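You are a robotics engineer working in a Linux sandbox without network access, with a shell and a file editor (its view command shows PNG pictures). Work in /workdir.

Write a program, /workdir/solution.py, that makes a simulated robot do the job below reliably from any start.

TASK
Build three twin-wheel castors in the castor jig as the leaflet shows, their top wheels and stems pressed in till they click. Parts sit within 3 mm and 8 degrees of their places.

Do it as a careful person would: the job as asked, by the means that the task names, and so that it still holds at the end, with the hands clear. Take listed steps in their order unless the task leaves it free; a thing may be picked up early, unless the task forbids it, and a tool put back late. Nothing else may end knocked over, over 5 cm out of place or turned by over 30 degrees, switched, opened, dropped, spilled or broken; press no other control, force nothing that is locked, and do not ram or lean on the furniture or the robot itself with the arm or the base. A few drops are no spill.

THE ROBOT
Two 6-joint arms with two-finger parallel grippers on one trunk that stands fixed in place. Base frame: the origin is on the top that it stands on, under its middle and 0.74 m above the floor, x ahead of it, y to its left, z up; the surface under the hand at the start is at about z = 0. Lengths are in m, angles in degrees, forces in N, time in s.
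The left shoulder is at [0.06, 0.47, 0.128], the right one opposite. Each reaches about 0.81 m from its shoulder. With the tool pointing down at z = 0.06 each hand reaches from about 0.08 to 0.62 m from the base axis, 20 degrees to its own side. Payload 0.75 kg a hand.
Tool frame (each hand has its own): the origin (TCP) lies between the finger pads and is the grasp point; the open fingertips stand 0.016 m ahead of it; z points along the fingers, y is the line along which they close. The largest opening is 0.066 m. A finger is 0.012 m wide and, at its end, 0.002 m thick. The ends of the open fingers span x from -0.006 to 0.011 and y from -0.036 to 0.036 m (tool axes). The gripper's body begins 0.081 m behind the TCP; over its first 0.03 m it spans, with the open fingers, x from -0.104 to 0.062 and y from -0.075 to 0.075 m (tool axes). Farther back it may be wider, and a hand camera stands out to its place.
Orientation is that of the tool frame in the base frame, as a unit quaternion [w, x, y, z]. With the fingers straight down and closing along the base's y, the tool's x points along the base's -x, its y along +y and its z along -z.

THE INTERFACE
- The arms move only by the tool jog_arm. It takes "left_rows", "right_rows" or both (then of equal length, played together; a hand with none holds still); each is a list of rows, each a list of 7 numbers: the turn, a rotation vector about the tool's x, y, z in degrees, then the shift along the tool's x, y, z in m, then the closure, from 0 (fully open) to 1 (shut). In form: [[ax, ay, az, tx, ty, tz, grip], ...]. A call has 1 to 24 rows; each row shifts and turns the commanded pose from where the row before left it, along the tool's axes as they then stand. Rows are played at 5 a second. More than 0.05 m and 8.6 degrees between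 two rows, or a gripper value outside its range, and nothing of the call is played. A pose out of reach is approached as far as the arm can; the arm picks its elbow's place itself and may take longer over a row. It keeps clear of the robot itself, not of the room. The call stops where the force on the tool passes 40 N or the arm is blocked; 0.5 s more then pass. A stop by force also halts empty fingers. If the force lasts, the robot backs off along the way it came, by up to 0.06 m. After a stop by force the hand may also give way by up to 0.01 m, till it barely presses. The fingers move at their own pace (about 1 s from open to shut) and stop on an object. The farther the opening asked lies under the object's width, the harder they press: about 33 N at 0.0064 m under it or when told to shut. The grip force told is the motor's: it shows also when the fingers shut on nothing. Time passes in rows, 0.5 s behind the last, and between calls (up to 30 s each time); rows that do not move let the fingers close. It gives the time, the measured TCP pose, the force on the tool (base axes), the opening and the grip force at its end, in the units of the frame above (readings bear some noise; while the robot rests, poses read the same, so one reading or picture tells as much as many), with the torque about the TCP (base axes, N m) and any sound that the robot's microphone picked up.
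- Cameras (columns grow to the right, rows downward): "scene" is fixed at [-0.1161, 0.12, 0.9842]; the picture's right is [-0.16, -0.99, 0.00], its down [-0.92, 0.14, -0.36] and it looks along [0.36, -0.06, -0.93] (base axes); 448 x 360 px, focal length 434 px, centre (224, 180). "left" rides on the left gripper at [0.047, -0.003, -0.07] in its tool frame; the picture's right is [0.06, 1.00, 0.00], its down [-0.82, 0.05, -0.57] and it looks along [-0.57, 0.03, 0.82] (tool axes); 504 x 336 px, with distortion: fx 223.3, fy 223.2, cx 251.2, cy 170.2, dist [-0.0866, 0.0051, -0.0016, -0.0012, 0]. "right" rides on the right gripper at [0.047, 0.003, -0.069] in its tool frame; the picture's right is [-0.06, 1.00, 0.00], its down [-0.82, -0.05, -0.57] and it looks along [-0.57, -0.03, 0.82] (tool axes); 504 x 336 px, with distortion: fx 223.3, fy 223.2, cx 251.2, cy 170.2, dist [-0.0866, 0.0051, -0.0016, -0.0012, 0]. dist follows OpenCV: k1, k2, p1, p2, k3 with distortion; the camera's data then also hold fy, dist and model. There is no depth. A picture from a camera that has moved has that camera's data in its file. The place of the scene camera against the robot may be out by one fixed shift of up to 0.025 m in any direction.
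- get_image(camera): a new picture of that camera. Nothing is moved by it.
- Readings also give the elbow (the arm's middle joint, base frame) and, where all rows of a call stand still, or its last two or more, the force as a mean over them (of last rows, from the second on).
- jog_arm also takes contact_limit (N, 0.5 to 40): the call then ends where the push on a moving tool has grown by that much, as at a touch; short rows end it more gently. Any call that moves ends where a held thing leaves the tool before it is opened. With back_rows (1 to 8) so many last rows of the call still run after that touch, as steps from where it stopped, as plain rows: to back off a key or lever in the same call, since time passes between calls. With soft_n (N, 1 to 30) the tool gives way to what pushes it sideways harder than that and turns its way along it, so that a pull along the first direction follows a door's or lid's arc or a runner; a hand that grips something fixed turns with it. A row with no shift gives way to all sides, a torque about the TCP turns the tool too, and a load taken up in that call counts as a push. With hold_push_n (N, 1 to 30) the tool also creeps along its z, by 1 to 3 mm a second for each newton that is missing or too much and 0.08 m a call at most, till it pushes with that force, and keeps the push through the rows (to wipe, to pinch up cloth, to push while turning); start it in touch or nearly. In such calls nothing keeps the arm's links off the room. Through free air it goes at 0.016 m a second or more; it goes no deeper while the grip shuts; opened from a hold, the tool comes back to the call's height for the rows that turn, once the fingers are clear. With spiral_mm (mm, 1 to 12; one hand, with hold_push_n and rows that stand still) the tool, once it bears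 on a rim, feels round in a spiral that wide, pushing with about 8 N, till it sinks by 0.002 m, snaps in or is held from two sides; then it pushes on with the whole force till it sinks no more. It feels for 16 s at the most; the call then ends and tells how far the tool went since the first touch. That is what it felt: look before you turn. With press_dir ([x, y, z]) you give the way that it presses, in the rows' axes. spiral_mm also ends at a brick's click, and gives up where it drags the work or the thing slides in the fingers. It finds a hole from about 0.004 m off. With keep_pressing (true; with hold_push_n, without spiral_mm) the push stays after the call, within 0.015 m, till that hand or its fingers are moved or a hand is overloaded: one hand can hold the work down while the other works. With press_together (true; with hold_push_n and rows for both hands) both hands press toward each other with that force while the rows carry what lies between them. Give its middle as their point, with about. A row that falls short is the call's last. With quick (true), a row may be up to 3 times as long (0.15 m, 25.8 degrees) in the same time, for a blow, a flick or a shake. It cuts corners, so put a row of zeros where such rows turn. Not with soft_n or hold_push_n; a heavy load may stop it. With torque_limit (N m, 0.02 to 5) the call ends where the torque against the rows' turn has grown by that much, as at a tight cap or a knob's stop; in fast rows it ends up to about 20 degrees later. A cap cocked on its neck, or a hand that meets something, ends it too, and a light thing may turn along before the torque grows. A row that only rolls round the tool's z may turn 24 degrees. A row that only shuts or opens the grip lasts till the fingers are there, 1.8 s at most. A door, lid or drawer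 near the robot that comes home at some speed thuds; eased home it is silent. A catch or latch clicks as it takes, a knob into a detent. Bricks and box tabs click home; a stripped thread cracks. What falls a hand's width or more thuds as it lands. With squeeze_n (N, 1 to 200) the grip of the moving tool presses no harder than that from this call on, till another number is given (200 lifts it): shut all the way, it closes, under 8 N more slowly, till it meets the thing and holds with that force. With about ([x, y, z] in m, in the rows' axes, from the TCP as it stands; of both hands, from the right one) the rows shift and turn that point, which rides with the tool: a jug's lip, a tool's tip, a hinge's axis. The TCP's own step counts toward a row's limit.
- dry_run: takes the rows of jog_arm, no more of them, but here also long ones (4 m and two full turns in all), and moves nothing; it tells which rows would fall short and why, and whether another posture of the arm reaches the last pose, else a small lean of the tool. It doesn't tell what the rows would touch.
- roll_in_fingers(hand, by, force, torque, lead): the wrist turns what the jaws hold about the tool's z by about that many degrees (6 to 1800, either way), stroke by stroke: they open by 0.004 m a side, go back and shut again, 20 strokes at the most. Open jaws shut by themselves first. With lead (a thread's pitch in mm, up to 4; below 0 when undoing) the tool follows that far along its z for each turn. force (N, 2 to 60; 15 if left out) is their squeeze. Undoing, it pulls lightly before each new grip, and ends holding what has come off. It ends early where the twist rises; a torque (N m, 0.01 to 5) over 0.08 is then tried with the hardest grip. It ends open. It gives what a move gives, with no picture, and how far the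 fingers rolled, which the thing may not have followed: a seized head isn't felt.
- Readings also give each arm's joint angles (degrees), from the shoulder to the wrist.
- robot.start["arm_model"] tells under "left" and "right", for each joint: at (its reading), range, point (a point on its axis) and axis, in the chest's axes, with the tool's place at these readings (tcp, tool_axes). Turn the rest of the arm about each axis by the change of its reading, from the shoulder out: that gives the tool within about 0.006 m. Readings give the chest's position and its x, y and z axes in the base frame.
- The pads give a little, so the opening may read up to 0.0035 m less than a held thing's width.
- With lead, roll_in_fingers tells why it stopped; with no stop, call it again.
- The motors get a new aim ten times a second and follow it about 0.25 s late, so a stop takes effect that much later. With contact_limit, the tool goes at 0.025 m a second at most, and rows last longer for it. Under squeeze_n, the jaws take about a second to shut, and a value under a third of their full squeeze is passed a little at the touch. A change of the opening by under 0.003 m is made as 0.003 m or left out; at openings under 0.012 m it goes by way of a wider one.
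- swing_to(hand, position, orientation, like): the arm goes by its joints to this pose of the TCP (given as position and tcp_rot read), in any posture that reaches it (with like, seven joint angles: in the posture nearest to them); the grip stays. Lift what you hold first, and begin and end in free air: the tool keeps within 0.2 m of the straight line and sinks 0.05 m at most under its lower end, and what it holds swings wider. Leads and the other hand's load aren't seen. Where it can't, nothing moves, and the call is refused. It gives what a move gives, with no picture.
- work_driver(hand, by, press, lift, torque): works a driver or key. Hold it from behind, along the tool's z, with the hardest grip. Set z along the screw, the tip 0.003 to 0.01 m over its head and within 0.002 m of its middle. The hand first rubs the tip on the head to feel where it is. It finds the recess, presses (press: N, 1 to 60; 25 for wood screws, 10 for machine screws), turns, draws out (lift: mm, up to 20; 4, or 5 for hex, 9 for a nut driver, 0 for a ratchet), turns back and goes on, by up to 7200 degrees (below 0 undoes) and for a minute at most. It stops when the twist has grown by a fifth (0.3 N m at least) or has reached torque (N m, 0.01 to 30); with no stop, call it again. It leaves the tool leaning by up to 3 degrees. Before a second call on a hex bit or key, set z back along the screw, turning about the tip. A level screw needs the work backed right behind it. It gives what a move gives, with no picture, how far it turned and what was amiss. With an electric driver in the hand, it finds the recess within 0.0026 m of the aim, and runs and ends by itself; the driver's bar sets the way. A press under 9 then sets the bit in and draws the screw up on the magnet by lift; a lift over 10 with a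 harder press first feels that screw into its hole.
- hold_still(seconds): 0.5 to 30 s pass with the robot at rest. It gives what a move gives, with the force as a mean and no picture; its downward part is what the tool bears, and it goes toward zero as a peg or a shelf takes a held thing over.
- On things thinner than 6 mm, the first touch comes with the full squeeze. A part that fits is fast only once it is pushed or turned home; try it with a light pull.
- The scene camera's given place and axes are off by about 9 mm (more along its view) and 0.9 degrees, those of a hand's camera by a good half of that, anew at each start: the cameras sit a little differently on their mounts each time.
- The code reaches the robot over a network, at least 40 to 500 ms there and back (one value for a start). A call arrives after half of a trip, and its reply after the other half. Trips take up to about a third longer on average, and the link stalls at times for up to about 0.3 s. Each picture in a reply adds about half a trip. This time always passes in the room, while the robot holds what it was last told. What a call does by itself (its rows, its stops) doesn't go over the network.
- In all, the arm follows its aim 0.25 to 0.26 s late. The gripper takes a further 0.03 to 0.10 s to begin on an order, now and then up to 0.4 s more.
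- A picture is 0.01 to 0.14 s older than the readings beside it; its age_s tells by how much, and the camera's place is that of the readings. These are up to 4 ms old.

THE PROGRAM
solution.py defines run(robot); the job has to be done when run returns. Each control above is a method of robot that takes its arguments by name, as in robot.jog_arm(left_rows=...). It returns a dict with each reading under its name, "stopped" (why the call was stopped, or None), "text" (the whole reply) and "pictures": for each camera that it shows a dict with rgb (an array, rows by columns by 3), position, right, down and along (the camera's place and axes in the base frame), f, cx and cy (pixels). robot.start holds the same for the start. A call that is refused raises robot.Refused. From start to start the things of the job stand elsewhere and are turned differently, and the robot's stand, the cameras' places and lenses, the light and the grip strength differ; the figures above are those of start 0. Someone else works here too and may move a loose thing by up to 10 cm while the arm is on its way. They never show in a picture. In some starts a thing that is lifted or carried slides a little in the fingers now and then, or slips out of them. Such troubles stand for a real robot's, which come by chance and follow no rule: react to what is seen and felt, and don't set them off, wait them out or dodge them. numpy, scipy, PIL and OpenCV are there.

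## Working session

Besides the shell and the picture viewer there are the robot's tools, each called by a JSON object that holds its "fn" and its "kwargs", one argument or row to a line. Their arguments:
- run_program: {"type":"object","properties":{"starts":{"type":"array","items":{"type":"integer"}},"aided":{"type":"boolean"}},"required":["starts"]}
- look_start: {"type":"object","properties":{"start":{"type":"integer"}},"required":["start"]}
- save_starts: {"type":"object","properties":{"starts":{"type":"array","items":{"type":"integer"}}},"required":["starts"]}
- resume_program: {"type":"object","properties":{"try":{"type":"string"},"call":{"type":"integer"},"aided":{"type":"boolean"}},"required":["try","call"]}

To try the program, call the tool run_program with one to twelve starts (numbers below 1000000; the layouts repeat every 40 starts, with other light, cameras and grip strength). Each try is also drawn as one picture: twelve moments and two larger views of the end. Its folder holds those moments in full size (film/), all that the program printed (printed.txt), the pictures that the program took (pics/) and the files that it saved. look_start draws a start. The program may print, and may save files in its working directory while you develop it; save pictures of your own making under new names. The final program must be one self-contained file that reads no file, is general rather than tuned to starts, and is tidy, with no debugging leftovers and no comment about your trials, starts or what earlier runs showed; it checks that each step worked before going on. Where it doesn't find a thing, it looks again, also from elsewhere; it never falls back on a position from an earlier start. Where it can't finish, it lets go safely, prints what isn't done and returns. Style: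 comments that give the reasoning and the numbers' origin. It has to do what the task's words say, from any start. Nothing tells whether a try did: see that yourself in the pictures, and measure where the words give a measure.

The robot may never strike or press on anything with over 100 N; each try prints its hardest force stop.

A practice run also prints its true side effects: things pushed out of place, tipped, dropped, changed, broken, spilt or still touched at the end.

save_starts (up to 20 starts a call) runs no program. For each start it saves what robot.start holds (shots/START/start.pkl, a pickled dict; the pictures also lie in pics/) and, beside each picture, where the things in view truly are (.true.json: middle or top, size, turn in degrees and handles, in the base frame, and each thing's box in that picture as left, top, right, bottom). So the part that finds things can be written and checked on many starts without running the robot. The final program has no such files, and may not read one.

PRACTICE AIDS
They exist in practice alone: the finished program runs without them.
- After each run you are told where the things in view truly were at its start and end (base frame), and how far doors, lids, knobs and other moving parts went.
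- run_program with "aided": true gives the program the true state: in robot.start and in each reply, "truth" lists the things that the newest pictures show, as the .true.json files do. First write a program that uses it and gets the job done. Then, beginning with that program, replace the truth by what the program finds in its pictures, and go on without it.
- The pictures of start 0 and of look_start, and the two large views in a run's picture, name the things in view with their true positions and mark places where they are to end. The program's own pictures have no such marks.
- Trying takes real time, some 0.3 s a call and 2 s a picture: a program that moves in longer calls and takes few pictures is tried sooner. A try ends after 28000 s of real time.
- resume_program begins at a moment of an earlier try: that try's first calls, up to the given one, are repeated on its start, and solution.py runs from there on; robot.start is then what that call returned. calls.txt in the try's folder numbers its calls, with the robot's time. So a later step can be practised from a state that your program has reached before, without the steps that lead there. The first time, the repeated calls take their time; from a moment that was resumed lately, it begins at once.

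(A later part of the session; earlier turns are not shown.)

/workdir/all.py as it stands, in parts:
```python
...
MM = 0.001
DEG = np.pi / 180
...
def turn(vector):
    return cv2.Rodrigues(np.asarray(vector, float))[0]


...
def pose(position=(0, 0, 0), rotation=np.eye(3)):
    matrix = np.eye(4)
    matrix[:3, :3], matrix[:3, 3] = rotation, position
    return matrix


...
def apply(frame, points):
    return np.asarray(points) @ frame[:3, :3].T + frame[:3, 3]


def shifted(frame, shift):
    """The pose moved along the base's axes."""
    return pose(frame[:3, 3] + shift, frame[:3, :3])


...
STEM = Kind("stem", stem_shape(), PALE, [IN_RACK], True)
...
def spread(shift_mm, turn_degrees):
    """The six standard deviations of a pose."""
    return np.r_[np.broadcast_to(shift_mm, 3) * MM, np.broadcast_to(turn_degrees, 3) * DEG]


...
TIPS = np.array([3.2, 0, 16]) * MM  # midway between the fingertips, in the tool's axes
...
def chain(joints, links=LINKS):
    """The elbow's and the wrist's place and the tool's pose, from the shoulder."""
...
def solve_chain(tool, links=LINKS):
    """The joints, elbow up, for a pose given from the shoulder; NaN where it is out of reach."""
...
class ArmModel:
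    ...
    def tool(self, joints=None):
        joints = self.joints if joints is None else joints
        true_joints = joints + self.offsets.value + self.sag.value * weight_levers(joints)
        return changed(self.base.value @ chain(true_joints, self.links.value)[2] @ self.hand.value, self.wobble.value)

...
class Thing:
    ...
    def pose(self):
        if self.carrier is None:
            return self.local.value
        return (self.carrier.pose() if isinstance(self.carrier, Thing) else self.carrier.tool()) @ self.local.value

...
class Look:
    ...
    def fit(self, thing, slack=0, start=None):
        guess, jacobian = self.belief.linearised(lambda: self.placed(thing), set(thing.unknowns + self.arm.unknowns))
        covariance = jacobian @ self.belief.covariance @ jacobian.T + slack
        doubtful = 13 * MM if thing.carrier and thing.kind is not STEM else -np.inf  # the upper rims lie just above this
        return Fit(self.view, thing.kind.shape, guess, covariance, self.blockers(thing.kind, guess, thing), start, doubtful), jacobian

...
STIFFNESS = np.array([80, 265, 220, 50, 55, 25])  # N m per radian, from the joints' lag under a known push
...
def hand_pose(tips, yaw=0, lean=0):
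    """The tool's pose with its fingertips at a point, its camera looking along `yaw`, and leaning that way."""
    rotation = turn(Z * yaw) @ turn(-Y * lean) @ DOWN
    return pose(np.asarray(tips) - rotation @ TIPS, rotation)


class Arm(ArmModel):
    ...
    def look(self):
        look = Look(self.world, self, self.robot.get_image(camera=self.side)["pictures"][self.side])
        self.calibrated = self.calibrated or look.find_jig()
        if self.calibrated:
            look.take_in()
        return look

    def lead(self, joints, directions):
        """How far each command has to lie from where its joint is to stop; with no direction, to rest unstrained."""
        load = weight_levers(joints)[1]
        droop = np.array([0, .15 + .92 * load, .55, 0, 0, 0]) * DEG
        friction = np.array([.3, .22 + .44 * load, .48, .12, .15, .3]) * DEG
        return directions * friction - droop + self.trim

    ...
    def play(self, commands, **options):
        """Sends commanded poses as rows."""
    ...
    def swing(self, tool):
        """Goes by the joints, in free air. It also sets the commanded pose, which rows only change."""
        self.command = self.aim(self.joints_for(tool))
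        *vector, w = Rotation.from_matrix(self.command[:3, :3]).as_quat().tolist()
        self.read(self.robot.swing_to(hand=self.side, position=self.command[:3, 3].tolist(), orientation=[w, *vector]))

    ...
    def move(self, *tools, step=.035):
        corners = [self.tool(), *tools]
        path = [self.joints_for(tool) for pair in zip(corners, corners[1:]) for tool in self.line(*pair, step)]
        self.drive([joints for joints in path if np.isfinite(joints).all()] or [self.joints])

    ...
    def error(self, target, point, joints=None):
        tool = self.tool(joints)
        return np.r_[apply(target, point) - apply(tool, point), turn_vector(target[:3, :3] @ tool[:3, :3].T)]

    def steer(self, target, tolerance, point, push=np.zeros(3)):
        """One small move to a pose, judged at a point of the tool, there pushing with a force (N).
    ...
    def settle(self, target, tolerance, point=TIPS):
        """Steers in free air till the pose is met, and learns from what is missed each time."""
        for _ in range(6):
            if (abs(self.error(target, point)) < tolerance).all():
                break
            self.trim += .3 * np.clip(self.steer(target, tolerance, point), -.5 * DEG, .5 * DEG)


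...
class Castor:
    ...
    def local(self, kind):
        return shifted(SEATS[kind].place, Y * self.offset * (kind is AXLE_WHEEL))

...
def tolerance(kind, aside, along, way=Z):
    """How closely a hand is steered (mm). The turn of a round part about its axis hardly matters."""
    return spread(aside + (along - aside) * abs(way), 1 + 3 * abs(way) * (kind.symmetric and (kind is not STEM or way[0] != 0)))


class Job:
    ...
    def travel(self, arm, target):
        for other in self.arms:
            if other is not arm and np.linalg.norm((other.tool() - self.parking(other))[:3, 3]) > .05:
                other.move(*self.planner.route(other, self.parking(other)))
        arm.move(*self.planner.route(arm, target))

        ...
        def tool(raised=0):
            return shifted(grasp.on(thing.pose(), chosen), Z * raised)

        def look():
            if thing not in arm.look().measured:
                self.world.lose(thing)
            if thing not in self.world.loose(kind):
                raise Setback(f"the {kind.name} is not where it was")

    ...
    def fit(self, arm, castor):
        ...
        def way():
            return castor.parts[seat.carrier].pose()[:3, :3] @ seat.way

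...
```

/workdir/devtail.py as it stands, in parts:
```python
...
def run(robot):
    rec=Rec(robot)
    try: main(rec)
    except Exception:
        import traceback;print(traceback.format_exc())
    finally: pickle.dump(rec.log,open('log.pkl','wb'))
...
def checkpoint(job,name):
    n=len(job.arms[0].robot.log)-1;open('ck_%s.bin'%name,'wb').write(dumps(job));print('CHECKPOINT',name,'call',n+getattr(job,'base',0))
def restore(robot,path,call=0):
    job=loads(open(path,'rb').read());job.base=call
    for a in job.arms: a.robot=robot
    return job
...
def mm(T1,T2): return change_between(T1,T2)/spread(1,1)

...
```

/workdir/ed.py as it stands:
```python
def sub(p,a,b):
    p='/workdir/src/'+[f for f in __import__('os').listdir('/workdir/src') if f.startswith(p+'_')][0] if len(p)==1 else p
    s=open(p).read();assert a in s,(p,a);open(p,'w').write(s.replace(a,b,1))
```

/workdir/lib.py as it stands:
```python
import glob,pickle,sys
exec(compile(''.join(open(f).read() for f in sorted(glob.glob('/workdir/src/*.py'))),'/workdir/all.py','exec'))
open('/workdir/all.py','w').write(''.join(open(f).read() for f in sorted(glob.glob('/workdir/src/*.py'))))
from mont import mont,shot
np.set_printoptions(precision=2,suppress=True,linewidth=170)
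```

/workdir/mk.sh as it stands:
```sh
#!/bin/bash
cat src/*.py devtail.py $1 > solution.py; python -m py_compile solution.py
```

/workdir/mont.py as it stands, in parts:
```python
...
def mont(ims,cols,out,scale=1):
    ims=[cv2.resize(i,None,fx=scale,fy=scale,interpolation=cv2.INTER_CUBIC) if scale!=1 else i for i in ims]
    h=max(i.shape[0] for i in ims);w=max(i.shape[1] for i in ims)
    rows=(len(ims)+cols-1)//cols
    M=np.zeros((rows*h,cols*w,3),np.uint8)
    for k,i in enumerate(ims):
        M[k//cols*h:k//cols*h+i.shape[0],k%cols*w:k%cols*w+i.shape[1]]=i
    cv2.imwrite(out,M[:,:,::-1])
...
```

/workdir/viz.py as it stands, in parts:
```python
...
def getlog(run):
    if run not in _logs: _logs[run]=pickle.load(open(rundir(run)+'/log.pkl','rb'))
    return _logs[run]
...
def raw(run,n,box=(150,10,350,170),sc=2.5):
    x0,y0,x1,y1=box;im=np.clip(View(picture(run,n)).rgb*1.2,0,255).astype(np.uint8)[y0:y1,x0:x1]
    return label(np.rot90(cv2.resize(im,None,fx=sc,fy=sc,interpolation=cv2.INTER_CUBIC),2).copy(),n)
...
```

View /workdir/v/a.png

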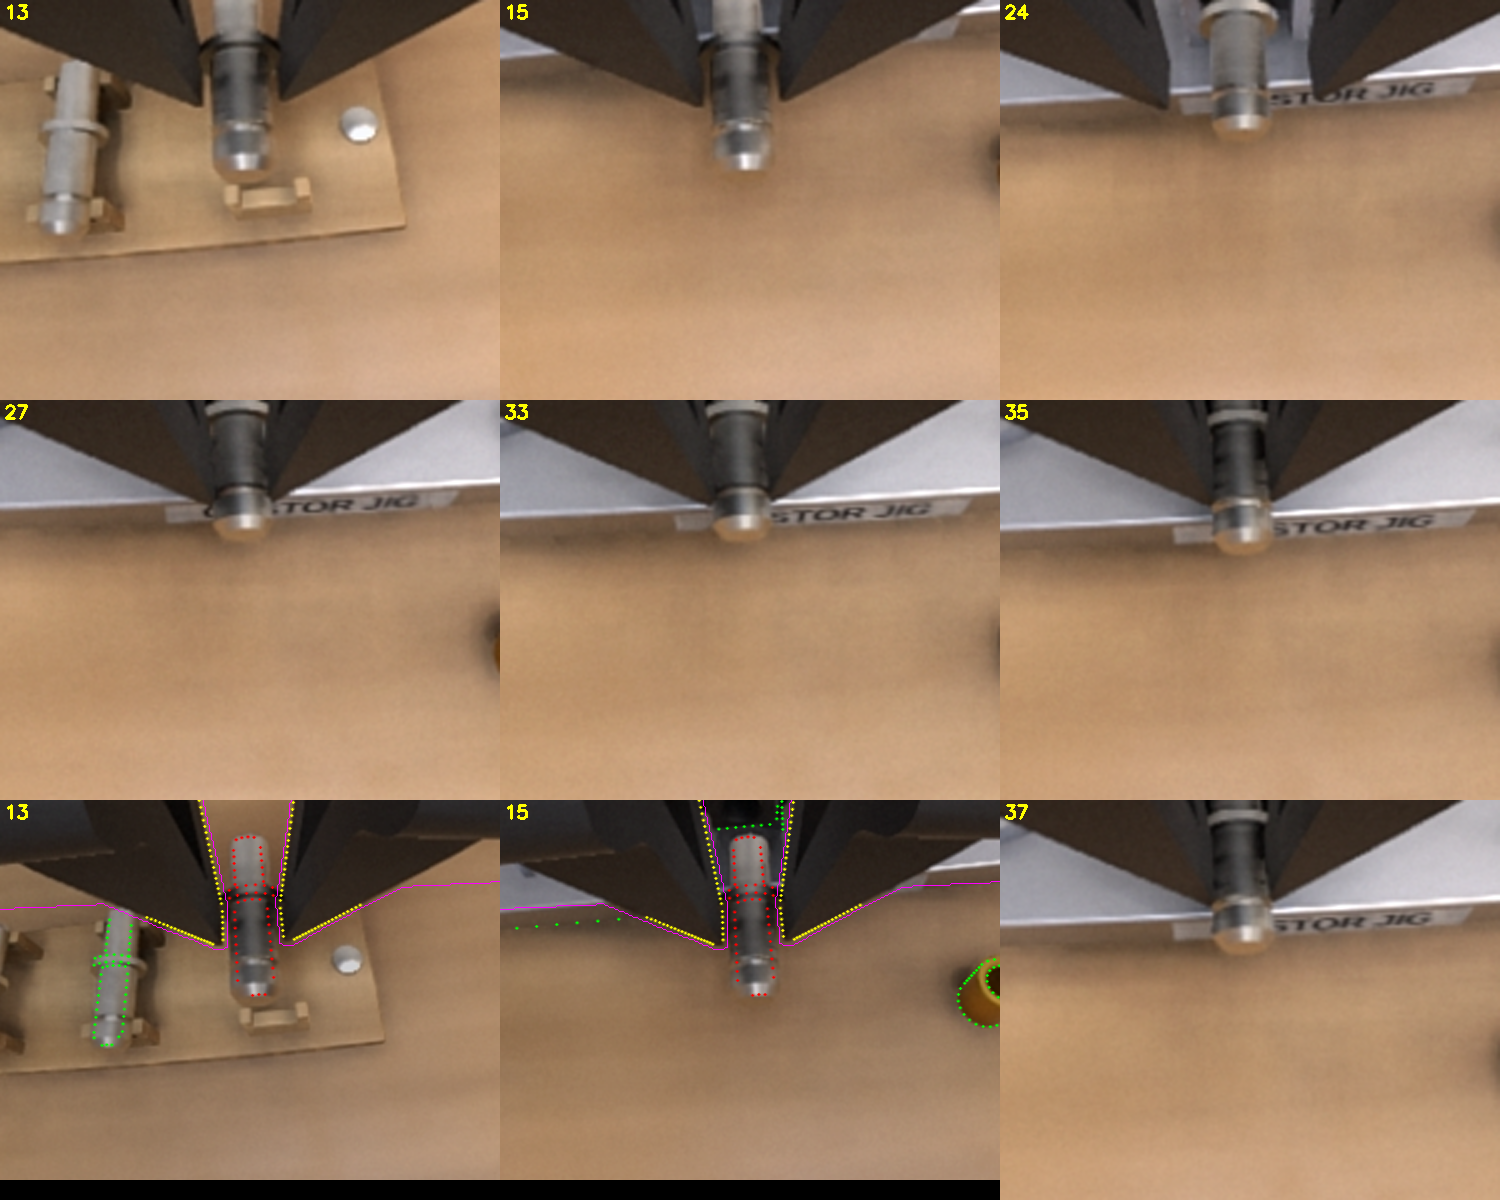

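```bash
cd /workdir && python - <<'E'
from ed import sub
sub('j',"            if arm.held.kind is STEM: arm.robot.get_image(camera=arm.side)\n","")
E
cat > e8.py <<'E'
def tr(robot,cam):
    r=robot.get_image(camera=cam);T=r['truth'];T=T if isinstance(T,list) else sum([v for v in T.values()],[])
    if not hasattr(tr,'o'): tr.o=1;print(T[:2])
    for t in T:
        m=t.get('middle')
        if m and abs(m[0]-.29)<.06 and abs(m[1])<.025: print('        ',t['name'],np.array(m)*1000,{k:v for k,v in t.items() if k not in('name','middle','box')})
def press(arm,tool,way,nose,direction):
    checkpoint(JOB,'press');tr(arm.robot,'left')
    for force in range(2,24,3):
        gap=-arm.error(tool(0),nose)[:3]@way
        arm.steer(tool(gap-MM),tolerance(arm.held.kind,.5,1,way.round()),nose,X*force);tr(arm.robot,'left')
        if arm.reply.get('heard'): return True
Job.press=staticmethod(press)
def main(robot):
    global JOB
    JOB=job=restore(robot,'/workdir/runs/015_start0/ck_fit.bin',131)
    l=job.arms[0];l.move(hand_pose([.265,.2,.2],-90*DEG,30*DEG),hand_pose([.265,.11,.055],-90*DEG,60*DEG))
    job.parking=lambda arm: arm.tool()
    try: job.fit(job.arms[1],job.castors[1])
    except Setback as s: print('SETBACK',s)
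    print('\n'*3000)
E
./mk.sh e8.py; cat runs/015_start0/calls.txt | sed -n '1,3p;128,133p'
```

```text
1 1.1 s swing_to
2 4.3 s jog_arm
3 5.4 s swing_to
128 219.7 s get_image
129 221.4 s jog_arm
130 223.4 s jog_arm
131 223.5 s get_image
132 227.9 s jog_arm
133 228.0 s get_image
```

{"fn": "resume_program", "kwargs": {
  "try": "015_start0",
  "call": 131,
  "aided": true
}}

```text
start 0: the program ran to its end; ended at 253 s after 17 calls; force stops 0; side effects: cj stem2 is still touched; picture: runs/016_start0/film.png
truly, at the start (base frame, m): axle wheel middle [0.135, 0.007, 0.021], turned -167.0 degrees; brass bush middle [0.218, -0.043, 0.008], turned 101.0 degrees; castor yoke middle [0.349, 0.171, 0.008], turned -78.0 degrees; axle wheel middle [0.373, 0.031, 0.021], turned -169.0 degrees; brass bush middle [0.14, 0.089, 0.008], turned 93.0 degrees; castor yoke middle [0.401, 0.266, 0.008], turned -125.0 degrees; axle wheel middle [0.245, 0.323, 0.021], turned 21.0 degrees; brass bush middle [0.217, 0.266, 0.008], turned 86.0 degrees; castor yoke middle [0.352, 0.425, 0.008], turned -111.0 degrees; snap wheel middle [0.374, -0.074, 0.008], turned 71.0 degrees; castor stem middle [0.237, -0.215, 0.021], turned -90.0 degrees; snap wheel middle [0.102, -0.23, 0.008], turned 166.0 degrees; castor stem middle [0.237, -0.261, 0.021], turned -90.0 degrees; snap wheel middle [0.351, -0.219, 0.008], turned -122.0 degrees; castor stem middle [0.237, -0.306, 0.021], turned -90.0 degrees; leaflet middle [0.586, 0.045, 0.133], turned -86.0 degrees
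truly, at the end (base frame, m): axle wheel middle [0.306, 0.0, 0.033], turned -151.0 degrees; brass bush middle [0.218, -0.043, 0.008], turned 101.0 degrees; castor yoke middle [0.349, 0.171, 0.008], turned -78.0 degrees; axle wheel middle [0.373, 0.031, 0.021], turned -169.0 degrees; castor yoke middle [0.401, 0.266, 0.008], turned -125.0 degrees; axle wheel middle [0.245, 0.323, 0.021], turned 21.0 degrees; brass bush middle [0.217, 0.266, 0.008], turned 86.0 degrees; castor yoke middle [0.293, 0.0, 0.035], turned -93.0 degrees; snap wheel middle [0.374, -0.074, 0.008], turned 71.0 degrees; castor stem middle [0.237, -0.215, 0.021], turned -90.0 degrees; snap wheel middle [0.306, 0.0, 0.052], turned 153.0 degrees; castor stem middle [0.237, -0.261, 0.021], turned -90.0 degrees; snap wheel middle [0.351, -0.219, 0.008], turned -122.0 degrees; castor stem middle [0.261, 0.019, 0.033], turned -91.0 degrees; leaflet middle [0.586, 0.045, 0.133], turned -86.0 degrees
  look 3 right ji le yo* to* bu st held [-0.  0.  0.  0. -0. -0.] 14.4
    steer 4 [ 1.8  0.1  0.8  0.9 -0.6 -0.4] 034 push 0 [-0.1, 0.7, -2.3] z 35.8 x 268.7 
    steer 5 [-0.8 -0.7  0.4  0.8  0.2 -0.7] 34 push 0 [-2.1, -4.2, -2.0] z 35.4 x 266.1 
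    steer 6 [ 0.4 -0.3  0.6 -1.9 -0.6  0. ] 1234 push 0 [-4.7, -12.8, -1.1] z 35.6 x 272.0 
    steer 7 [-2.2  2.4  0.2 -0.8  0.2  0.2] 01345 push 0 [-7.3, -12.9, 1.0] z 35.3 x 275.3 
    steer 8 [-5.3  2.6  0.1 -0.8  0.2  0.6] 0134 push 0 [-5.5, -5.9, 2.2] z 35.2 x 275.6 
    steer 9 [-4.8  2.8 -1.1 -0.2 -0.1  0.5] 012345 push 1 [2.6, 13.8, -1.0] z 34.0 x 276.3 
    steer 10 [ 2.7  0.  -0.8  0.1 -0.2 -0.1] 012345 push 3 [2.8, 14.2, -1.2] z 34.2 x 284.6 
    steer 13 [-0.8  2.1  1.2 -0.6 -0.5  0.1] 0345 push 0 [0.7, 1.1, 0.6] z 30.1 x 253.6 
    steer 14 [-0.4  0.6  0.9 -1.  -0.6  0.2] 134 push 0 [-1.4, -4.8, 1.7] z 29.9 x 253.9 
    steer 15 [-0.7  0.6 -0.3 -1.  -0.4  0. ] 0134 push 0 [-3.6, -5.9, 1.4] z 28.6 x 253.7 
  look 16 right ji le ax yo* to* bu 
shank 0.0096
Traceback (most recent call last):
  File "solution.py", line 1508, in run
    try: main(rec)
         ~~~~^^^^^
  File "solution.py", line 1575, in main
    try: job.fit(job.arms[1],job.castors[1])
         ~~~~~~~^^^^^^^^^^^^^^^^^^^^^^^^^^^^
  File "solution.py", line 1421, in fit
    if seat.press is not None and not self.press(arm, tool, way(), nose(), seat.press):
                                      ~~~~~~~~~~^^^^^^^^^^^^^^^^^^^^^^^^^^^^^^^^^^^^^^
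  File "solution.py", line 1564, in press
    checkpoint(JOB,'press');tr(arm.robot,'left')
    ~~~~~~~~~~^^^^^^^^^^^^^
  File "solution.py", line 1529, in checkpoint
    n=len(job.arms[0].robot.log)-1;open('ck_%s.bin'%name,'wb').write(dumps(job));print('CHECKPOINT',name,'call',n+getattr(job,'base',0))
                                                                     ~~~~~^^^^^
  File "solution.py", line 1522, in dumps
    P(f).dump(o);return zlib.compress(f.getvalue(),1)
    ~~~~~~~~~^^^
AttributeError: Can't get local object 'main.<locals>.<lambda>'
```

```bash
cd /workdir && ls runs | tail -1; grep -v '^$' runs/016*/printed.txt | cut -c1-250 | head -100
```

```text
016_start0
  look 3 right ji le yo* to* bu st held [-0.  0.  0.  0. -0. -0.] 14.4
    steer 4 [ 1.8  0.1  0.8  0.9 -0.6 -0.4] 034 push 0 [-0.1, 0.7, -2.3] z 35.8 x 268.7 
    steer 5 [-0.8 -0.7  0.4  0.8  0.2 -0.7] 34 push 0 [-2.1, -4.2, -2.0] z 35.4 x 266.1 
    steer 6 [ 0.4 -0.3  0.6 -1.9 -0.6  0. ] 1234 push 0 [-4.7, -12.8, -1.1] z 35.6 x 272.0 
    steer 7 [-2.2  2.4  0.2 -0.8  0.2  0.2] 01345 push 0 [-7.3, -12.9, 1.0] z 35.3 x 275.3 
    steer 8 [-5.3  2.6  0.1 -0.8  0.2  0.6] 0134 push 0 [-5.5, -5.9, 2.2] z 35.2 x 275.6 
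    steer 9 [-4.8  2.8 -1.1 -0.2 -0.1  0.5] 012345 push 1 [2.6, 13.8, -1.0] z 34.0 x 276.3 
    steer 10 [ 2.7  0.  -0.8  0.1 -0.2 -0.1] 012345 push 3 [2.8, 14.2, -1.2] z 34.2 x 284.6 
    steer 13 [-0.8  2.1  1.2 -0.6 -0.5  0.1] 0345 push 0 [0.7, 1.1, 0.6] z 30.1 x 253.6 
    steer 14 [-0.4  0.6  0.9 -1.  -0.6  0.2] 134 push 0 [-1.4, -4.8, 1.7] z 29.9 x 253.9 
    steer 15 [-0.7  0.6 -0.3 -1.  -0.4  0. ] 0134 push 0 [-3.6, -5.9, 1.4] z 28.6 x 253.7 
  look 16 right ji le ax yo* to* bu 
shank 0.0096
Traceback (most recent call last):
  File "solution.py", line 1508, in run
    try: main(rec)
         ~~~~^^^^^
  File "solution.py", line 1575, in main
    try: job.fit(job.arms[1],job.castors[1])
         ~~~~~~~^^^^^^^^^^^^^^^^^^^^^^^^^^^^
  File "solution.py", line 1421, in fit
    if seat.press is not None and not self.press(arm, tool, way(), nose(), seat.press):
                                      ~~~~~~~~~~^^^^^^^^^^^^^^^^^^^^^^^^^^^^^^^^^^^^^^
  File "solution.py", line 1564, in press
    checkpoint(JOB,'press');tr(arm.robot,'left')
    ~~~~~~~~~~^^^^^^^^^^^^^
  File "solution.py", line 1529, in checkpoint
    n=len(job.arms[0].robot.log)-1;open('ck_%s.bin'%name,'wb').write(dumps(job));print('CHECKPOINT',name,'call',n+getattr(job,'base',0))
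                                                                     ~~~~~^^^^^
  File "solution.py", line 1522, in dumps
    P(f).dump(o);return zlib.compress(f.getvalue(),1)
    ~~~~~~~~~^^^
AttributeError: Can't get local object 'main.<locals>.<lambda>'
```

```bash
cd /workdir && sed -i 's/    job.parking=lambda arm: arm.tool()/    Job.parking=staticmethod(lambda arm: arm.tool())/' e8.py && python - <<'E'
from ed import sub
sub('/workdir/e8.py',"def main(robot):","""_si=Job.slide_in
def si(arm,*a): tr(arm.robot,'left');g=_si(arm,*a);tr(arm.robot,'left');return g
Job.slide_in=staticmethod(si)
def main(robot):""")
sub('/workdir/devtail.py',"import traceback;print(traceback.format_exc())","import traceback;print(traceback.format_exc(),'\\n'*3000)")
E
./mk.sh e8.py
```

```text
(no output)
```

{"fn": "resume_program", "kwargs": {
  "try": "015_start0",
  "call": 131,
  "aided": true
}}

```text
start 0: the program ran to its end; ended at 261 s after 32 calls; force stops 0; side effects: cj stem2 is still touched; picture: runs/017_start0/film.png
truly, at the start (base frame, m): axle wheel middle [0.135, 0.007, 0.021], turned -167.0 degrees; brass bush middle [0.218, -0.043, 0.008], turned 101.0 degrees; castor yoke middle [0.349, 0.171, 0.008], turned -78.0 degrees; axle wheel middle [0.373, 0.031, 0.021], turned -169.0 degrees; brass bush middle [0.14, 0.089, 0.008], turned 93.0 degrees; castor yoke middle [0.401, 0.266, 0.008], turned -125.0 degrees; axle wheel middle [0.245, 0.323, 0.021], turned 21.0 degrees; brass bush middle [0.217, 0.266, 0.008], turned 86.0 degrees; castor yoke middle [0.352, 0.425, 0.008], turned -111.0 degrees; snap wheel middle [0.374, -0.074, 0.008], turned 71.0 degrees; castor stem middle [0.237, -0.215, 0.021], turned -90.0 degrees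; snap wheel middle [0.102, -0.23, 0.008], turned 166.0 degrees; castor stem middle [0.237, -0.261, 0.021], turned -90.0 degrees; snap wheel middle [0.351, -0.219, 0.008], turned -122.0 degrees; castor stem middle [0.237, -0.306, 0.021], turned -90.0 degrees; leaflet middle [0.586, 0.045, 0.133], turned -86.0 degrees
truly, at the end (base frame, m): axle wheel middle [0.308, 0.002, 0.036], turned -154.0 degrees; brass bush middle [0.218, -0.043, 0.008], turned 101.0 degrees; castor yoke middle [0.349, 0.171, 0.008], turned -78.0 degrees; axle wheel middle [0.373, 0.031, 0.021], turned -169.0 degrees; castor yoke middle [0.401, 0.266, 0.008], turned -125.0 degrees; axle wheel middle [0.245, 0.323, 0.021], turned 21.0 degrees; brass bush middle [0.217, 0.266, 0.008], turned 86.0 degrees; castor yoke middle [0.296, 0.003, 0.04], turned -93.0 degrees; snap wheel middle [0.374, -0.074, 0.008], turned 71.0 degrees; castor stem middle [0.237, -0.215, 0.021], turned -90.0 degrees; snap wheel middle [0.31, 0.004, 0.055], turned 149.0 degrees; castor stem middle [0.237, -0.261, 0.021], turned -90.0 degrees; snap wheel middle [0.351, -0.219, 0.008], turned -122.0 degrees; castor stem middle [0.268, 0.023, 0.04], turned -91.0 degrees; leaflet middle [0.586, 0.045, 0.133], turned -86.0 degrees
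```

```bash
cd /workdir && ls runs | tail -1; grep -v '^$' runs/017*/printed.txt | grep -v 'snap wheel\|brass' | cut -c1-170 | head -100
```

```text
017_start0
  look 3 right ji le yo* to* bu st held [-0.   0.   0.1  0.  -0.  -0. ] 14.4
    steer 4 [ 1.5 -0.2  0.1  0.9 -0.4 -0.4] 034 push 0 [-1.4, -1.4, -1.0] z 35.2 x 268.5 
    steer 6 [0.7 1.4 0.6 2.4 0.5 0.2] 0345 push 0 [2.7, 8.6, -0.5] z 35.6 x 274.7 
    steer 7 [-4.3  2.2  0.6  2.6  0.1  0.3] 0134 push 0 [-1.2, 2.2, 4.8] z 35.7 x 275.9 
    steer 8 [-5.5  2.1  0.5  2.6  0.   0.3] 0134 push 0 [-4.8, -6.9, 3.2] z 35.6 x 275.9 
    steer 9 [ 3.8 -0.6  0.5  0.3 -0.3 -0.3] 012345 push 1 [-7.0, -12.1, 0.2] z 35.6 x 285.3 
    steer 13 [-1.5 -0.1  0.7 -1.4  0.   0.4] 0345 push 0 [-3.2, -8.4, -0.8] z 31.0 x 253.6 
    steer 14 [-0.8 -0.5 -1.5 -1.5 -0.1  0.3] 134 push 0 [-1.0, -2.7, 2.3] z 28.7 x 254.3 
    steer 15 [ 0.9 -0.2 -1.3 -1.4 -0.6  0.4] 134 push 0 [3.3, 8.0, -4.1] z 28.9 x 256.0 
    steer 16 [ 0.6  0.1  0.  -1.2 -0.6  0.4] 134 push 0 [5.6, 10.2, -3.7] z 30.3 x 255.7 
  look 17 right ji le ax yo* to* bu 
shank 0.0096
CHECKPOINT press call 149
    steer 20 [ 2.6 -1.2  1.1  0.6 -0.2 -0.4] 012345 push 2 [-6.8, -13.9, 0.0] z 36.3 x 289.4 
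    steer 22 [ 0.2  0.8  0.9  0.3 -0.1 -0.2] 012345 push 5 [-11.4, -12.3, 0.4] z 36.1 x 290.6 
    steer 24 [-0.6  2.2  0.8  0.5 -0.2  0.1] 012345 push 8 [-14.1, -11.9, 1.1] z 36.0 x 291.0 
    steer 26 [-0.8  2.5  0.8  0.5 -0.2  0.1] 012345 push 11 [-14.6, -2.9, 1.7] z 36.0 x 291.2 
    steer 28 [ 1.3  4.4  5.4  0.9 -0.7 -0. ] 012345 push 14 [-14.7, 0.9, -2.3] z 40.6 x 293.5 
    steer 30 [ 0.3  5.5  6.6  1.1 -0.8  0. ] 012345 push 17 [-17.7, 3.1, 8.7] z 41.8 x 294.9 
SETBACK the right arm was stopped: stopped in row 2 (right hand): the arm was blocked; the commanded pose is now the measured one
```

```bash
cd /workdir && python - <<'E'
from viz import *
L=getlog('017');print(L[5][2].keys(),L[5][2]['truth']);print(L[17][2]['truth'][:3])
E
python viz.py 017 r5 r10 r19 r25 r27 r31
```

```text
dict_keys(['stopped', 'text', 'taken', 'truth', 'pictures']) [{'name': 'axle wheel', 'centre': [0.305, 0.0, 0.033], 'size': [0.05, 0.05, 0.042], 'yaw': -151.0, 'tilt': 0, 'foot_top_z': [0.012, 0.054]}, {'name': 'brass bush', 'centre': [0.218, -0.043, 0.008], 'size': [0.014, 0.014, 0.017], 'yaw': 101.0, 'tilt': 0, 'foot_top_z': [0.0, 0.017]}, {'name': 'castor yoke', 'centre': [0.349, 0.171, 0.008], 'size': [0.056, 0.016, 0.05], 'yaw': -78.0, 'tilt': 90, 'foot_top_z': [0.0, 0.016]}, {'name': 'axle wheel', 'centre': [0.373, 0.031, 0.021], 'size': [0.05, 0.05, 0.042], 'yaw': -169.0, 'tilt': 0, 'foot_top_z': [0.0, 0.042]}, {'name': 'castor yoke', 'centre': [0.401, 0.266, 0.008], 'size': [0.056, 0.016, 0.05], 'yaw': -125.0, 'tilt': 90, 'foot_top_z': [0.0, 0.016]}, {'name': 'axle wheel', 'centre': [0.245, 0.323, 0.021], 'size': [0.05, 0.05, 0.042], 'yaw': 21.0, 'tilt': 0, 'foot_top_z': [0.0, 0.042]}, {'name': 'brass bush', 'centre': [0.217, 0.266, 0.008], 'size': [0.014, 0.014, 0.017], 'yaw':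 86.0, 'tilt': 0, 'foot_top_z': [0.0, 0.017]}, {'name': 'castor yoke', 'centre': [0.291, 0.001, 0.035], 'size': [0.056, 0.016, 0.05], 'yaw': -90.0, 'tilt': 90, 'foot_top_z': [0.027, 0.043]}, {'name': 'snap wheel', 'centre': [0.374, -0.074, 0.008], 'size': [0.05, 0.05, 0.015], 'yaw': 71.0, 'tilt': 0, 'foot_top_z': [0.0, 0.015]}, {'name': 'castor stem', 'centre': [0.237, -0.215, 0.021], 'size': [0.016, 0.016, 0.042], 'yaw': -90.0, 'tilt': 90, 'foot_top_z': [0.012, 0.03]}, {'name': 'snap wheel', 'centre': [0.305, 0.0, 0.052], 'size': [0.05, 0.05, 0.015], 'yaw': 153.0, 'tilt': 0, 'foot_top_z': [0.044, 0.059]}, {'name': 'castor stem', 'centre': [0.237, -0.261, 0.021], 'size': [0.016, 0.016, 0.042], 'yaw': -90.0, 'tilt': 90, 'foot_top_z': [0.012, 0.03]}, {'name': 'snap wheel', 'centre': [0.351, -0.219, 0.008], 'size': [0.05, 0.05, 0.015], 'yaw': -122.0, 'tilt': 0, 'foot_top_z': [0.0, 0.015]}, {'name': 'castor stem', 'centre': [0.245, 0.019, 0.034], 'size': [0.016, 0.016, 0.042], 'yaw': -92.0, 'tilt': 91, 'foot_top_z': [0.025, 0.042]}, {'name': 'leaflet', 'centre': [0.586, 0.045, 0.133], 'size': [0.42, 0.193, 0.265], 'yaw': -86.0, 'tilt': 0, 'foot_top_z': [0.0, 0.265]}]
[{'name': 'axle wheel', 'centre': [0.306, 0.0, 0.033], 'size': [0.05, 0.05, 0.042], 'yaw': -151.0, 'tilt': 0, 'foot_top_z': [0.012, 0.054]}, {'name': 'brass bush', 'centre': [0.218, -0.043, 0.008], 'size': [0.014, 0.014, 0.017], 'yaw': 101.0, 'tilt': 0, 'foot_top_z': [0.0, 0.017]}, {'name': 'castor yoke', 'centre': [0.349, 0.171, 0.008], 'size': [0.056, 0.016, 0.05], 'yaw': -78.0, 'tilt': 90, 'foot_top_z': [0.0, 0.016]}]
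```

View /workdir/v/a.png

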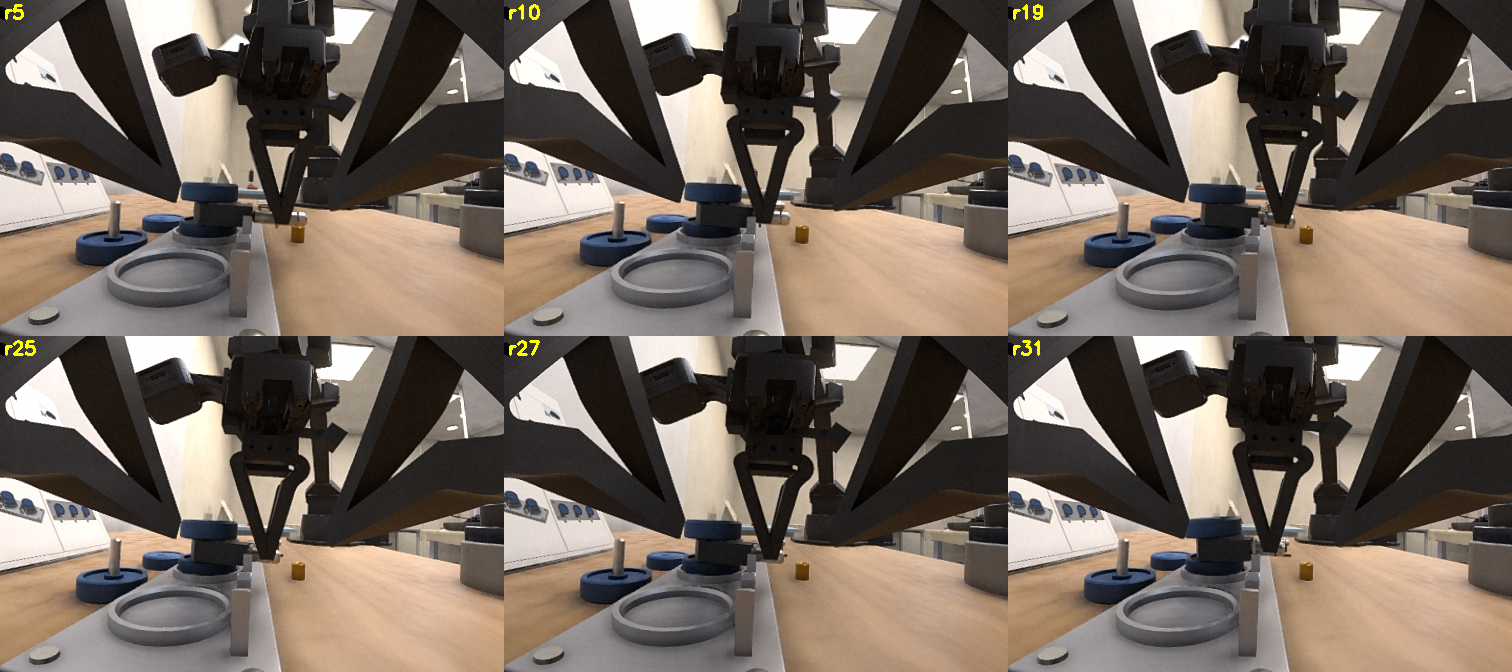

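```bash
cd /workdir && cat > t6.py <<'E'
from viz import *
L=getlog(sys.argv[1])
for n,e in enumerate(L):
    if e[0]=='get_image':
        print(n,*['%s %s %s/%s |'%(t['name'][-5:],(np.array(t['centre'])*1000).astype(int),int(t['yaw']),t['tilt']) for t in e[2]['truth'] if abs(t['centre'][0]-.29)<.06 and abs(t['centre'][1])<.026 and t['name'][0] in 'ac'])
E
python t6.py 017; python - <<'E'
from viz import *
ims=[raw('017',n,(190,85,340,165),5) for n in (10,19,25,31)]
mont(ims,2,'v/a.png')
E
```

```text
3 wheel [305   0  33] -151/0 |  yoke [291   1  35] -90/90 |  stem [235  17  33] -91/90 |
5 wheel [305   0  33] -151/0 |  yoke [291   1  35] -90/90 |  stem [245  19  34] -92/91 |
10 wheel [306   0  33] -151/0 |  yoke [294   0  35] -92/91 |  stem [262  19  34] -92/91 |
17 wheel [306   0  33] -151/0 |  yoke [293   0  35] -92/92 |  stem [261  19  33] -90/96 |
19 wheel [306   0  33] -151/0 |  yoke [293   1  35] -92/92 |  stem [261  20  34] -90/95 |
21 wheel [306  -1  33] -152/0 |  yoke [294  -1  35] -91/92 |  stem [265  18  34] -91/94 |
23 wheel [306   0  33] -152/0 |  yoke [294   0  35] -93/92 |  stem [266  19  34] -91/93 |
25 wheel [306   0  33] -153/0 |  yoke [294   1  35] -94/92 |  stem [266  20  34] -91/94 |
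27 wheel [306   0  33] -153/0 |  yoke [294   1  35] -94/92 |  stem [267  20  34] -91/93 |
29 wheel [307   1  35] -154/5 |  yoke [296   2  38] -95/87 |  stem [269  22  38] -93/89 |
31 wheel [308   1  35] -153/6 |  yoke [297   2  39] -96/87 |  stem [270  23  39] -93/88 |
```

View /workdir/v/a.png

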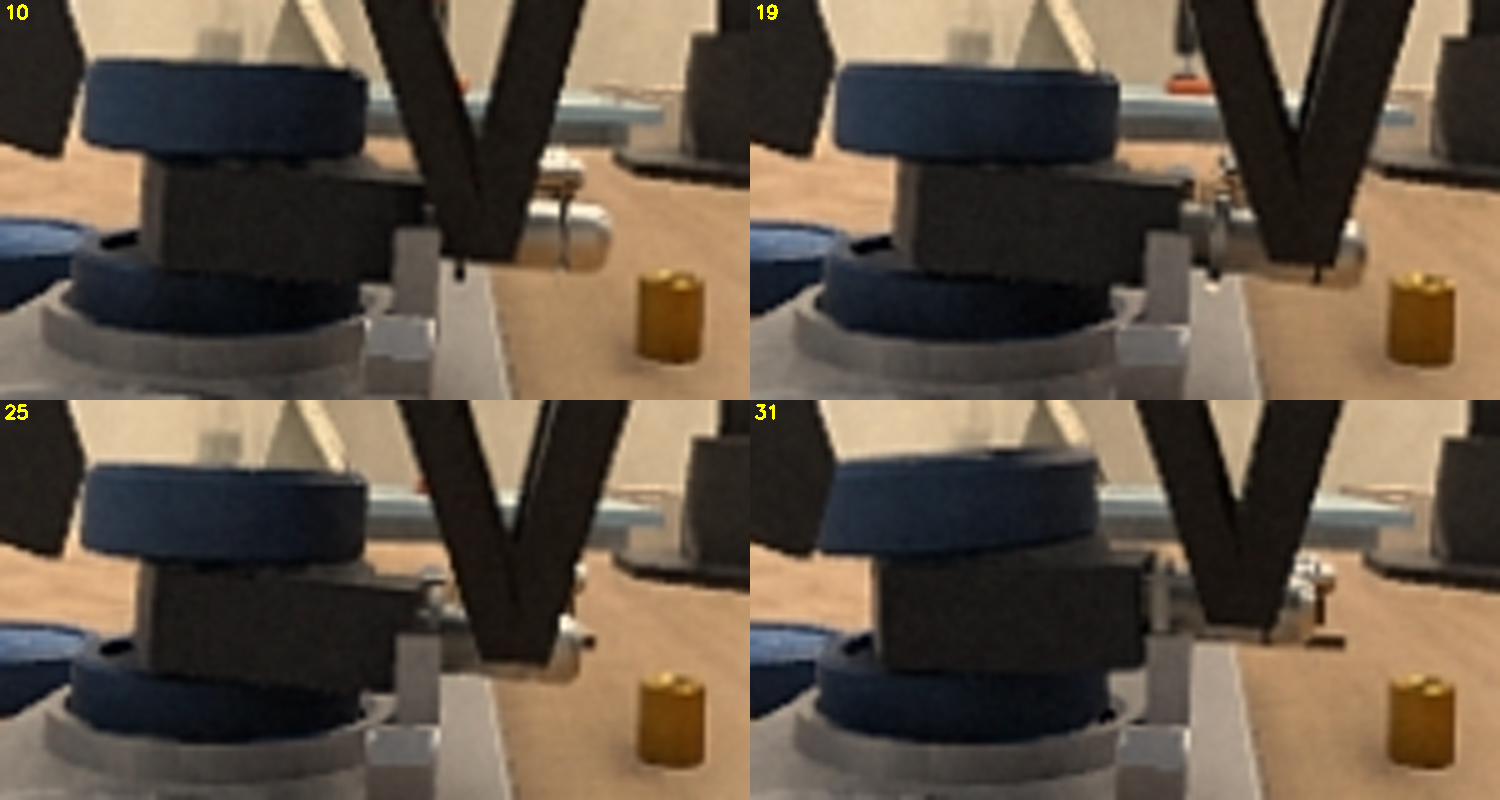

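```bash
cd /workdir && cat > e9.py <<'E'
def main(robot):
    job=restore(robot,'/workdir/runs/017_start0/ck_press.bin',149);arm=job.arms[1];t=arm.held
    nose=apply(t.local.value,Z*.0206);tol=tolerance(STEM,.5,1,X)
    T=arm.tool();p=apply(T,nose);T=pose(p)@pose(rotation=turn(Y*3*DEG))@pose(-p)@T
    def go(F,b):
        d=(apply(arm.tool(),nose)-p)*[1,1,0]
        arm.steer(shifted(T,d+X*MM),tol,nose,(X-b*Z)*F);print('       off',mm(arm.reading,arm.command),(solve_chain(shifted(arm.command,-arm.shoulder))-arm.joints)/DEG);robot.get_image(camera='left')
    try:
        for F in (0,2,4): go(F,0)
        for F in np.arange(8,30,1.5):
            go(F,.27)
            if arm.reply.get('heard'): break
    except Setback as s: print('SETBACK',s)
    print('\n'*3000)
E
./mk.sh e9.py
```

```text
(no output)
```

{"fn": "resume_program", "kwargs": {
  "try": "017_start0",
  "call": 149,
  "aided": true
}}

```text
start 0: the program ran to its end; ended at 262 s after 16 calls; force stops 0; side effects: cj stem2 is still touched; picture: runs/018_start0/film.png
truly, at the start (base frame, m): axle wheel middle [0.135, 0.007, 0.021], turned -167.0 degrees; brass bush middle [0.218, -0.043, 0.008], turned 101.0 degrees; castor yoke middle [0.349, 0.171, 0.008], turned -78.0 degrees; axle wheel middle [0.373, 0.031, 0.021], turned -169.0 degrees; brass bush middle [0.14, 0.089, 0.008], turned 93.0 degrees; castor yoke middle [0.401, 0.266, 0.008], turned -125.0 degrees; axle wheel middle [0.245, 0.323, 0.021], turned 21.0 degrees; brass bush middle [0.217, 0.266, 0.008], turned 86.0 degrees; castor yoke middle [0.352, 0.425, 0.008], turned -111.0 degrees; snap wheel middle [0.374, -0.074, 0.008], turned 71.0 degrees; castor stem middle [0.237, -0.215, 0.021], turned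 -90.0 degrees; snap wheel middle [0.102, -0.23, 0.008], turned 166.0 degrees; castor stem middle [0.237, -0.261, 0.021], turned -90.0 degrees; snap wheel middle [0.351, -0.219, 0.008], turned -122.0 degrees; castor stem middle [0.237, -0.306, 0.021], turned -90.0 degrees; leaflet middle [0.586, 0.045, 0.133], turned -86.0 degrees
truly, at the end (base frame, m): axle wheel middle [0.306, 0.0, 0.033], turned -149.0 degrees; brass bush middle [0.218, -0.043, 0.008], turned 101.0 degrees; castor yoke middle [0.349, 0.171, 0.008], turned -78.0 degrees; axle wheel middle [0.373, 0.031, 0.021], turned -169.0 degrees; castor yoke middle [0.401, 0.266, 0.008], turned -125.0 degrees; axle wheel middle [0.245, 0.323, 0.021], turned 21.0 degrees; brass bush middle [0.217, 0.266, 0.008], turned 86.0 degrees; castor yoke middle [0.294, 0.0, 0.035], turned -95.0 degrees; snap wheel middle [0.374, -0.074, 0.008], turned 71.0 degrees; castor stem middle [0.237, -0.215, 0.021], turned -90.0 degrees; snap wheel middle [0.306, 0.0, 0.052], turned 155.0 degrees; castor stem middle [0.237, -0.261, 0.021], turned -90.0 degrees; snap wheel middle [0.351, -0.219, 0.008], turned -122.0 degrees; castor stem middle [0.268, 0.021, 0.034], turned -92.0 degrees; leaflet middle [0.586, 0.045, 0.133], turned -86.0 degrees
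```

```bash
cd /workdir && grep -v '^$' runs/018*/printed.txt | cut -c1-170 | head -100; python t6.py 018
```

```text
    steer 1 [ 0.6  0.5  0.3  1.4 -0.2 -0.4] 01345 push 0 [3.6, 9.3, -3.8] z 35.5 x 287.4 
       off [ -3.2    3.65 -22.26  -2.54  -0.96  -0.41] [-0.33 -2.25 -0.31  0.36 -0.12 -0.75]
    steer 3 [ 2.1 -0.5 -0.1  0.3 -0.2 -0.3] 012345 push 2 [-8.6, -12.2, -0.2] z 35.1 x 290.4 
       off [-10.33   0.91 -11.61  -1.03  -0.97   0.44] [-0.83 -0.4  -1.52 -0.39  0.57 -0.27]
    steer 5 [-0.6  0.9  0.1  0.2 -0.1 -0.1] 012345 push 4 [-9.9, -9.7, -0.8] z 35.3 x 290.8 
       off [-20.21  -3.86 -12.05  -1.15  -1.58   1.14] [-1.84 -0.55 -1.28 -0.87  0.09 -0.47]
    steer 7 [-0.3  1.2 -0.3  0.2 -0.1 -0.1] 012345 push 8 [-17.6, -14.1, 2.4] z 34.9 x 291.5 
       off [-34.35 -11.06 -10.42  -0.99  -2.41   2.46] [-3.24 -0.44 -1.09 -1.69 -0.47 -0.37]
    steer 9 [-0.8  0.4 -0.4  0.1 -0.   0.2] 012345 push 10 [-16.9, -13.9, 2.7] z 34.8 x 291.7 
       off [-40.4  -13.2  -10.41  -1.07  -2.86   3.19] [-3.77 -0.3  -1.29 -2.05 -0.69 -0.09]
    steer 11 [-0.9  0.  -0.5 -0.1 -0.  -0.3] 012345 push 11 [-19.1, -18.0, 3.2] z 34.7 x 291.7 
       off [-46.09 -15.47 -10.3   -1.27  -3.2    3.61] [-4.34 -0.38 -1.1  -2.28 -1.14 -0.2 ]
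    steer 13 [-0.9  0.2 -0.8 -0.2  0.1 -0.3] 012345 push 13 [-20.6, -14.0, 3.5] z 34.4 x 291.8 
       off [-51.39 -18.63 -10.41  -1.29  -3.63   3.58] [-4.87 -0.51 -0.83 -2.65 -1.51 -0.68]
    steer 15 [-0.3  0.2 -1.  -0.2 -0.1 -0. ] 012345 push 15 [-12.3, 5.9, 11.4] z 34.2 x 292.5 snap
       off [-53.83 -25.39  -5.33  -0.39  -3.24   4.28] [-5.42 -0.46  0.02 -2.76 -1.47 -0.51]
2 wheel [305   1  33] -150/0 |  yoke [293   1  35] -92/91 |  stem [263  20  35] -91/93 |
4 wheel [306   0  33] -149/0 |  yoke [294   0  35] -93/92 |  stem [266  19  34] -91/93 |
6 wheel [306   0  33] -149/1 |  yoke [294   0  36] -94/91 |  stem [266  20  35] -91/92 |
8 wheel [306   0  33] -149/1 |  yoke [294   1  36] -94/91 |  stem [267  20  34] -91/92 |
10 wheel [306   0  33] -149/1 |  yoke [294   1  36] -94/91 |  stem [267  20  34] -92/92 |
12 wheel [306   0  33] -149/1 |  yoke [294   0  36] -95/91 |  stem [267  21  34] -92/93 |
14 wheel [306   0  33] -149/0 |  yoke [294   0  36] -95/91 |  stem [267  21  34] -92/93 |
16 wheel [306   0  33] -149/0 |  yoke [294   0  35] -95/92 |  stem [268  21  34] -92/94 |
```

```bash
cd /workdir && cat > e5.py <<'E'
def main(robot):
    global VERBOSE;VERBOSE=False
    job=restore(robot,'/workdir/runs/013_start0/ck_begun.bin',26);a=job.arms[1];a.closure=1
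    for t in job.world.things: t.evidence=t.pin_evidence
    T=job.world.jig.pose()@hand_pose([-.06,-.0,.005])
    job.travel(a,shifted(T,Z*.04));a.look();T=job.world.jig.pose()@hand_pose([-.06,0,.005]);a.move(T,step=.01);a.settle(T,spread(1,1))
    q0=a.joints.copy();p0=apply(a.tool(),TIPS)
    Jm=np.stack([(apply(a.tool(q0+d),TIPS)-p0)/1e-5 for d in np.eye(6)*1e-5],1)
    def cmd(F): return shifted(chain(q0+a.lead(q0,np.sign(Jm.T@X)*[1,0,1,1,1,0])+Jm.T@X*F/STIFFNESS)[2],a.shoulder)
    for mode in ('plain','hold','quick'):
      try:
        for F in [2,8,14,16,18,20,22,24,26,28]:
            o={}
            if mode=='hold' and F>14: o=dict(hold_push_n=F,press_dir=list(map(float,a.command[:3,:3].T@X)))
            if mode=='quick' and F>14: o=dict(quick=True)
            a.play([cmd(F)]*3,**o);r=a.reply;d=mm(a.reading,a.command)
            print(mode,F,'tip',(apply(a.tool(),TIPS)-p0)/MM,'off %.0f %.1f'%(np.linalg.norm(d[:3]),np.linalg.norm(d[3:])),r['right_wrist_force'],r['time_s'],[l for l in r['text'].split('\n') if not l.startswith(('left','right','chest','time'))])
      except Setback as s: print(F,s)
      a.swing(T);a.settle(T,spread(1,1))
    print('\n'*3000)
E
./mk.sh e5.py
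```

```text
(no output)
```

{"fn": "resume_program", "kwargs": {
  "try": "013_start0",
  "call": 26
}}

```text
start 0: the program ran to its end; ended at 108 s after 31 calls; force stops 0; side effects: none; picture: runs/019_start0/film.png
truly, at the start (base frame, m): axle wheel middle [0.135, 0.007, 0.021], turned -167.0 degrees; brass bush middle [0.218, -0.043, 0.008], turned 101.0 degrees; castor yoke middle [0.349, 0.171, 0.008], turned -78.0 degrees; axle wheel middle [0.373, 0.031, 0.021], turned -169.0 degrees; brass bush middle [0.14, 0.089, 0.008], turned 93.0 degrees; castor yoke middle [0.401, 0.266, 0.008], turned -125.0 degrees; axle wheel middle [0.245, 0.323, 0.021], turned 21.0 degrees; brass bush middle [0.217, 0.266, 0.008], turned 86.0 degrees; castor yoke middle [0.352, 0.425, 0.008], turned -111.0 degrees; snap wheel middle [0.374, -0.074, 0.008], turned 71.0 degrees; castor stem middle [0.237, -0.215, 0.021], turned -90.0 degrees; snap wheel middle [0.102, -0.23, 0.008], turned 166.0 degrees; castor stem middle [0.237, -0.261, 0.021], turned -90.0 degrees; snap wheel middle [0.351, -0.219, 0.008], turned -122.0 degrees; castor stem middle [0.237, -0.306, 0.021], turned -90.0 degrees; leaflet middle [0.586, 0.045, 0.133], turned -86.0 degrees
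truly, at the end (base frame, m): axle wheel middle [0.135, 0.007, 0.021], turned -167.0 degrees; brass bush middle [0.218, -0.043, 0.008], turned 101.0 degrees; castor yoke middle [0.349, 0.171, 0.008], turned -78.0 degrees; axle wheel middle [0.373, 0.031, 0.021], turned -169.0 degrees; brass bush middle [0.14, 0.089, 0.008], turned 93.0 degrees; castor yoke middle [0.401, 0.266, 0.008], turned -125.0 degrees; axle wheel middle [0.245, 0.323, 0.021], turned 21.0 degrees; brass bush middle [0.217, 0.266, 0.008], turned 86.0 degrees; castor yoke middle [0.352, 0.425, 0.008], turned -111.0 degrees; snap wheel middle [0.374, -0.074, 0.008], turned 71.0 degrees; castor stem middle [0.237, -0.215, 0.021], turned -90.0 degrees; snap wheel middle [0.102, -0.23, 0.008], turned 166.0 degrees; castor stem middle [0.237, -0.261, 0.021], turned -90.0 degrees; snap wheel middle [0.351, -0.219, 0.008], turned -122.0 degrees; castor stem middle [0.237, -0.306, 0.021], turned -90.0 degrees; leaflet middle [0.586, 0.045, 0.133], turned -86.0 degrees
```

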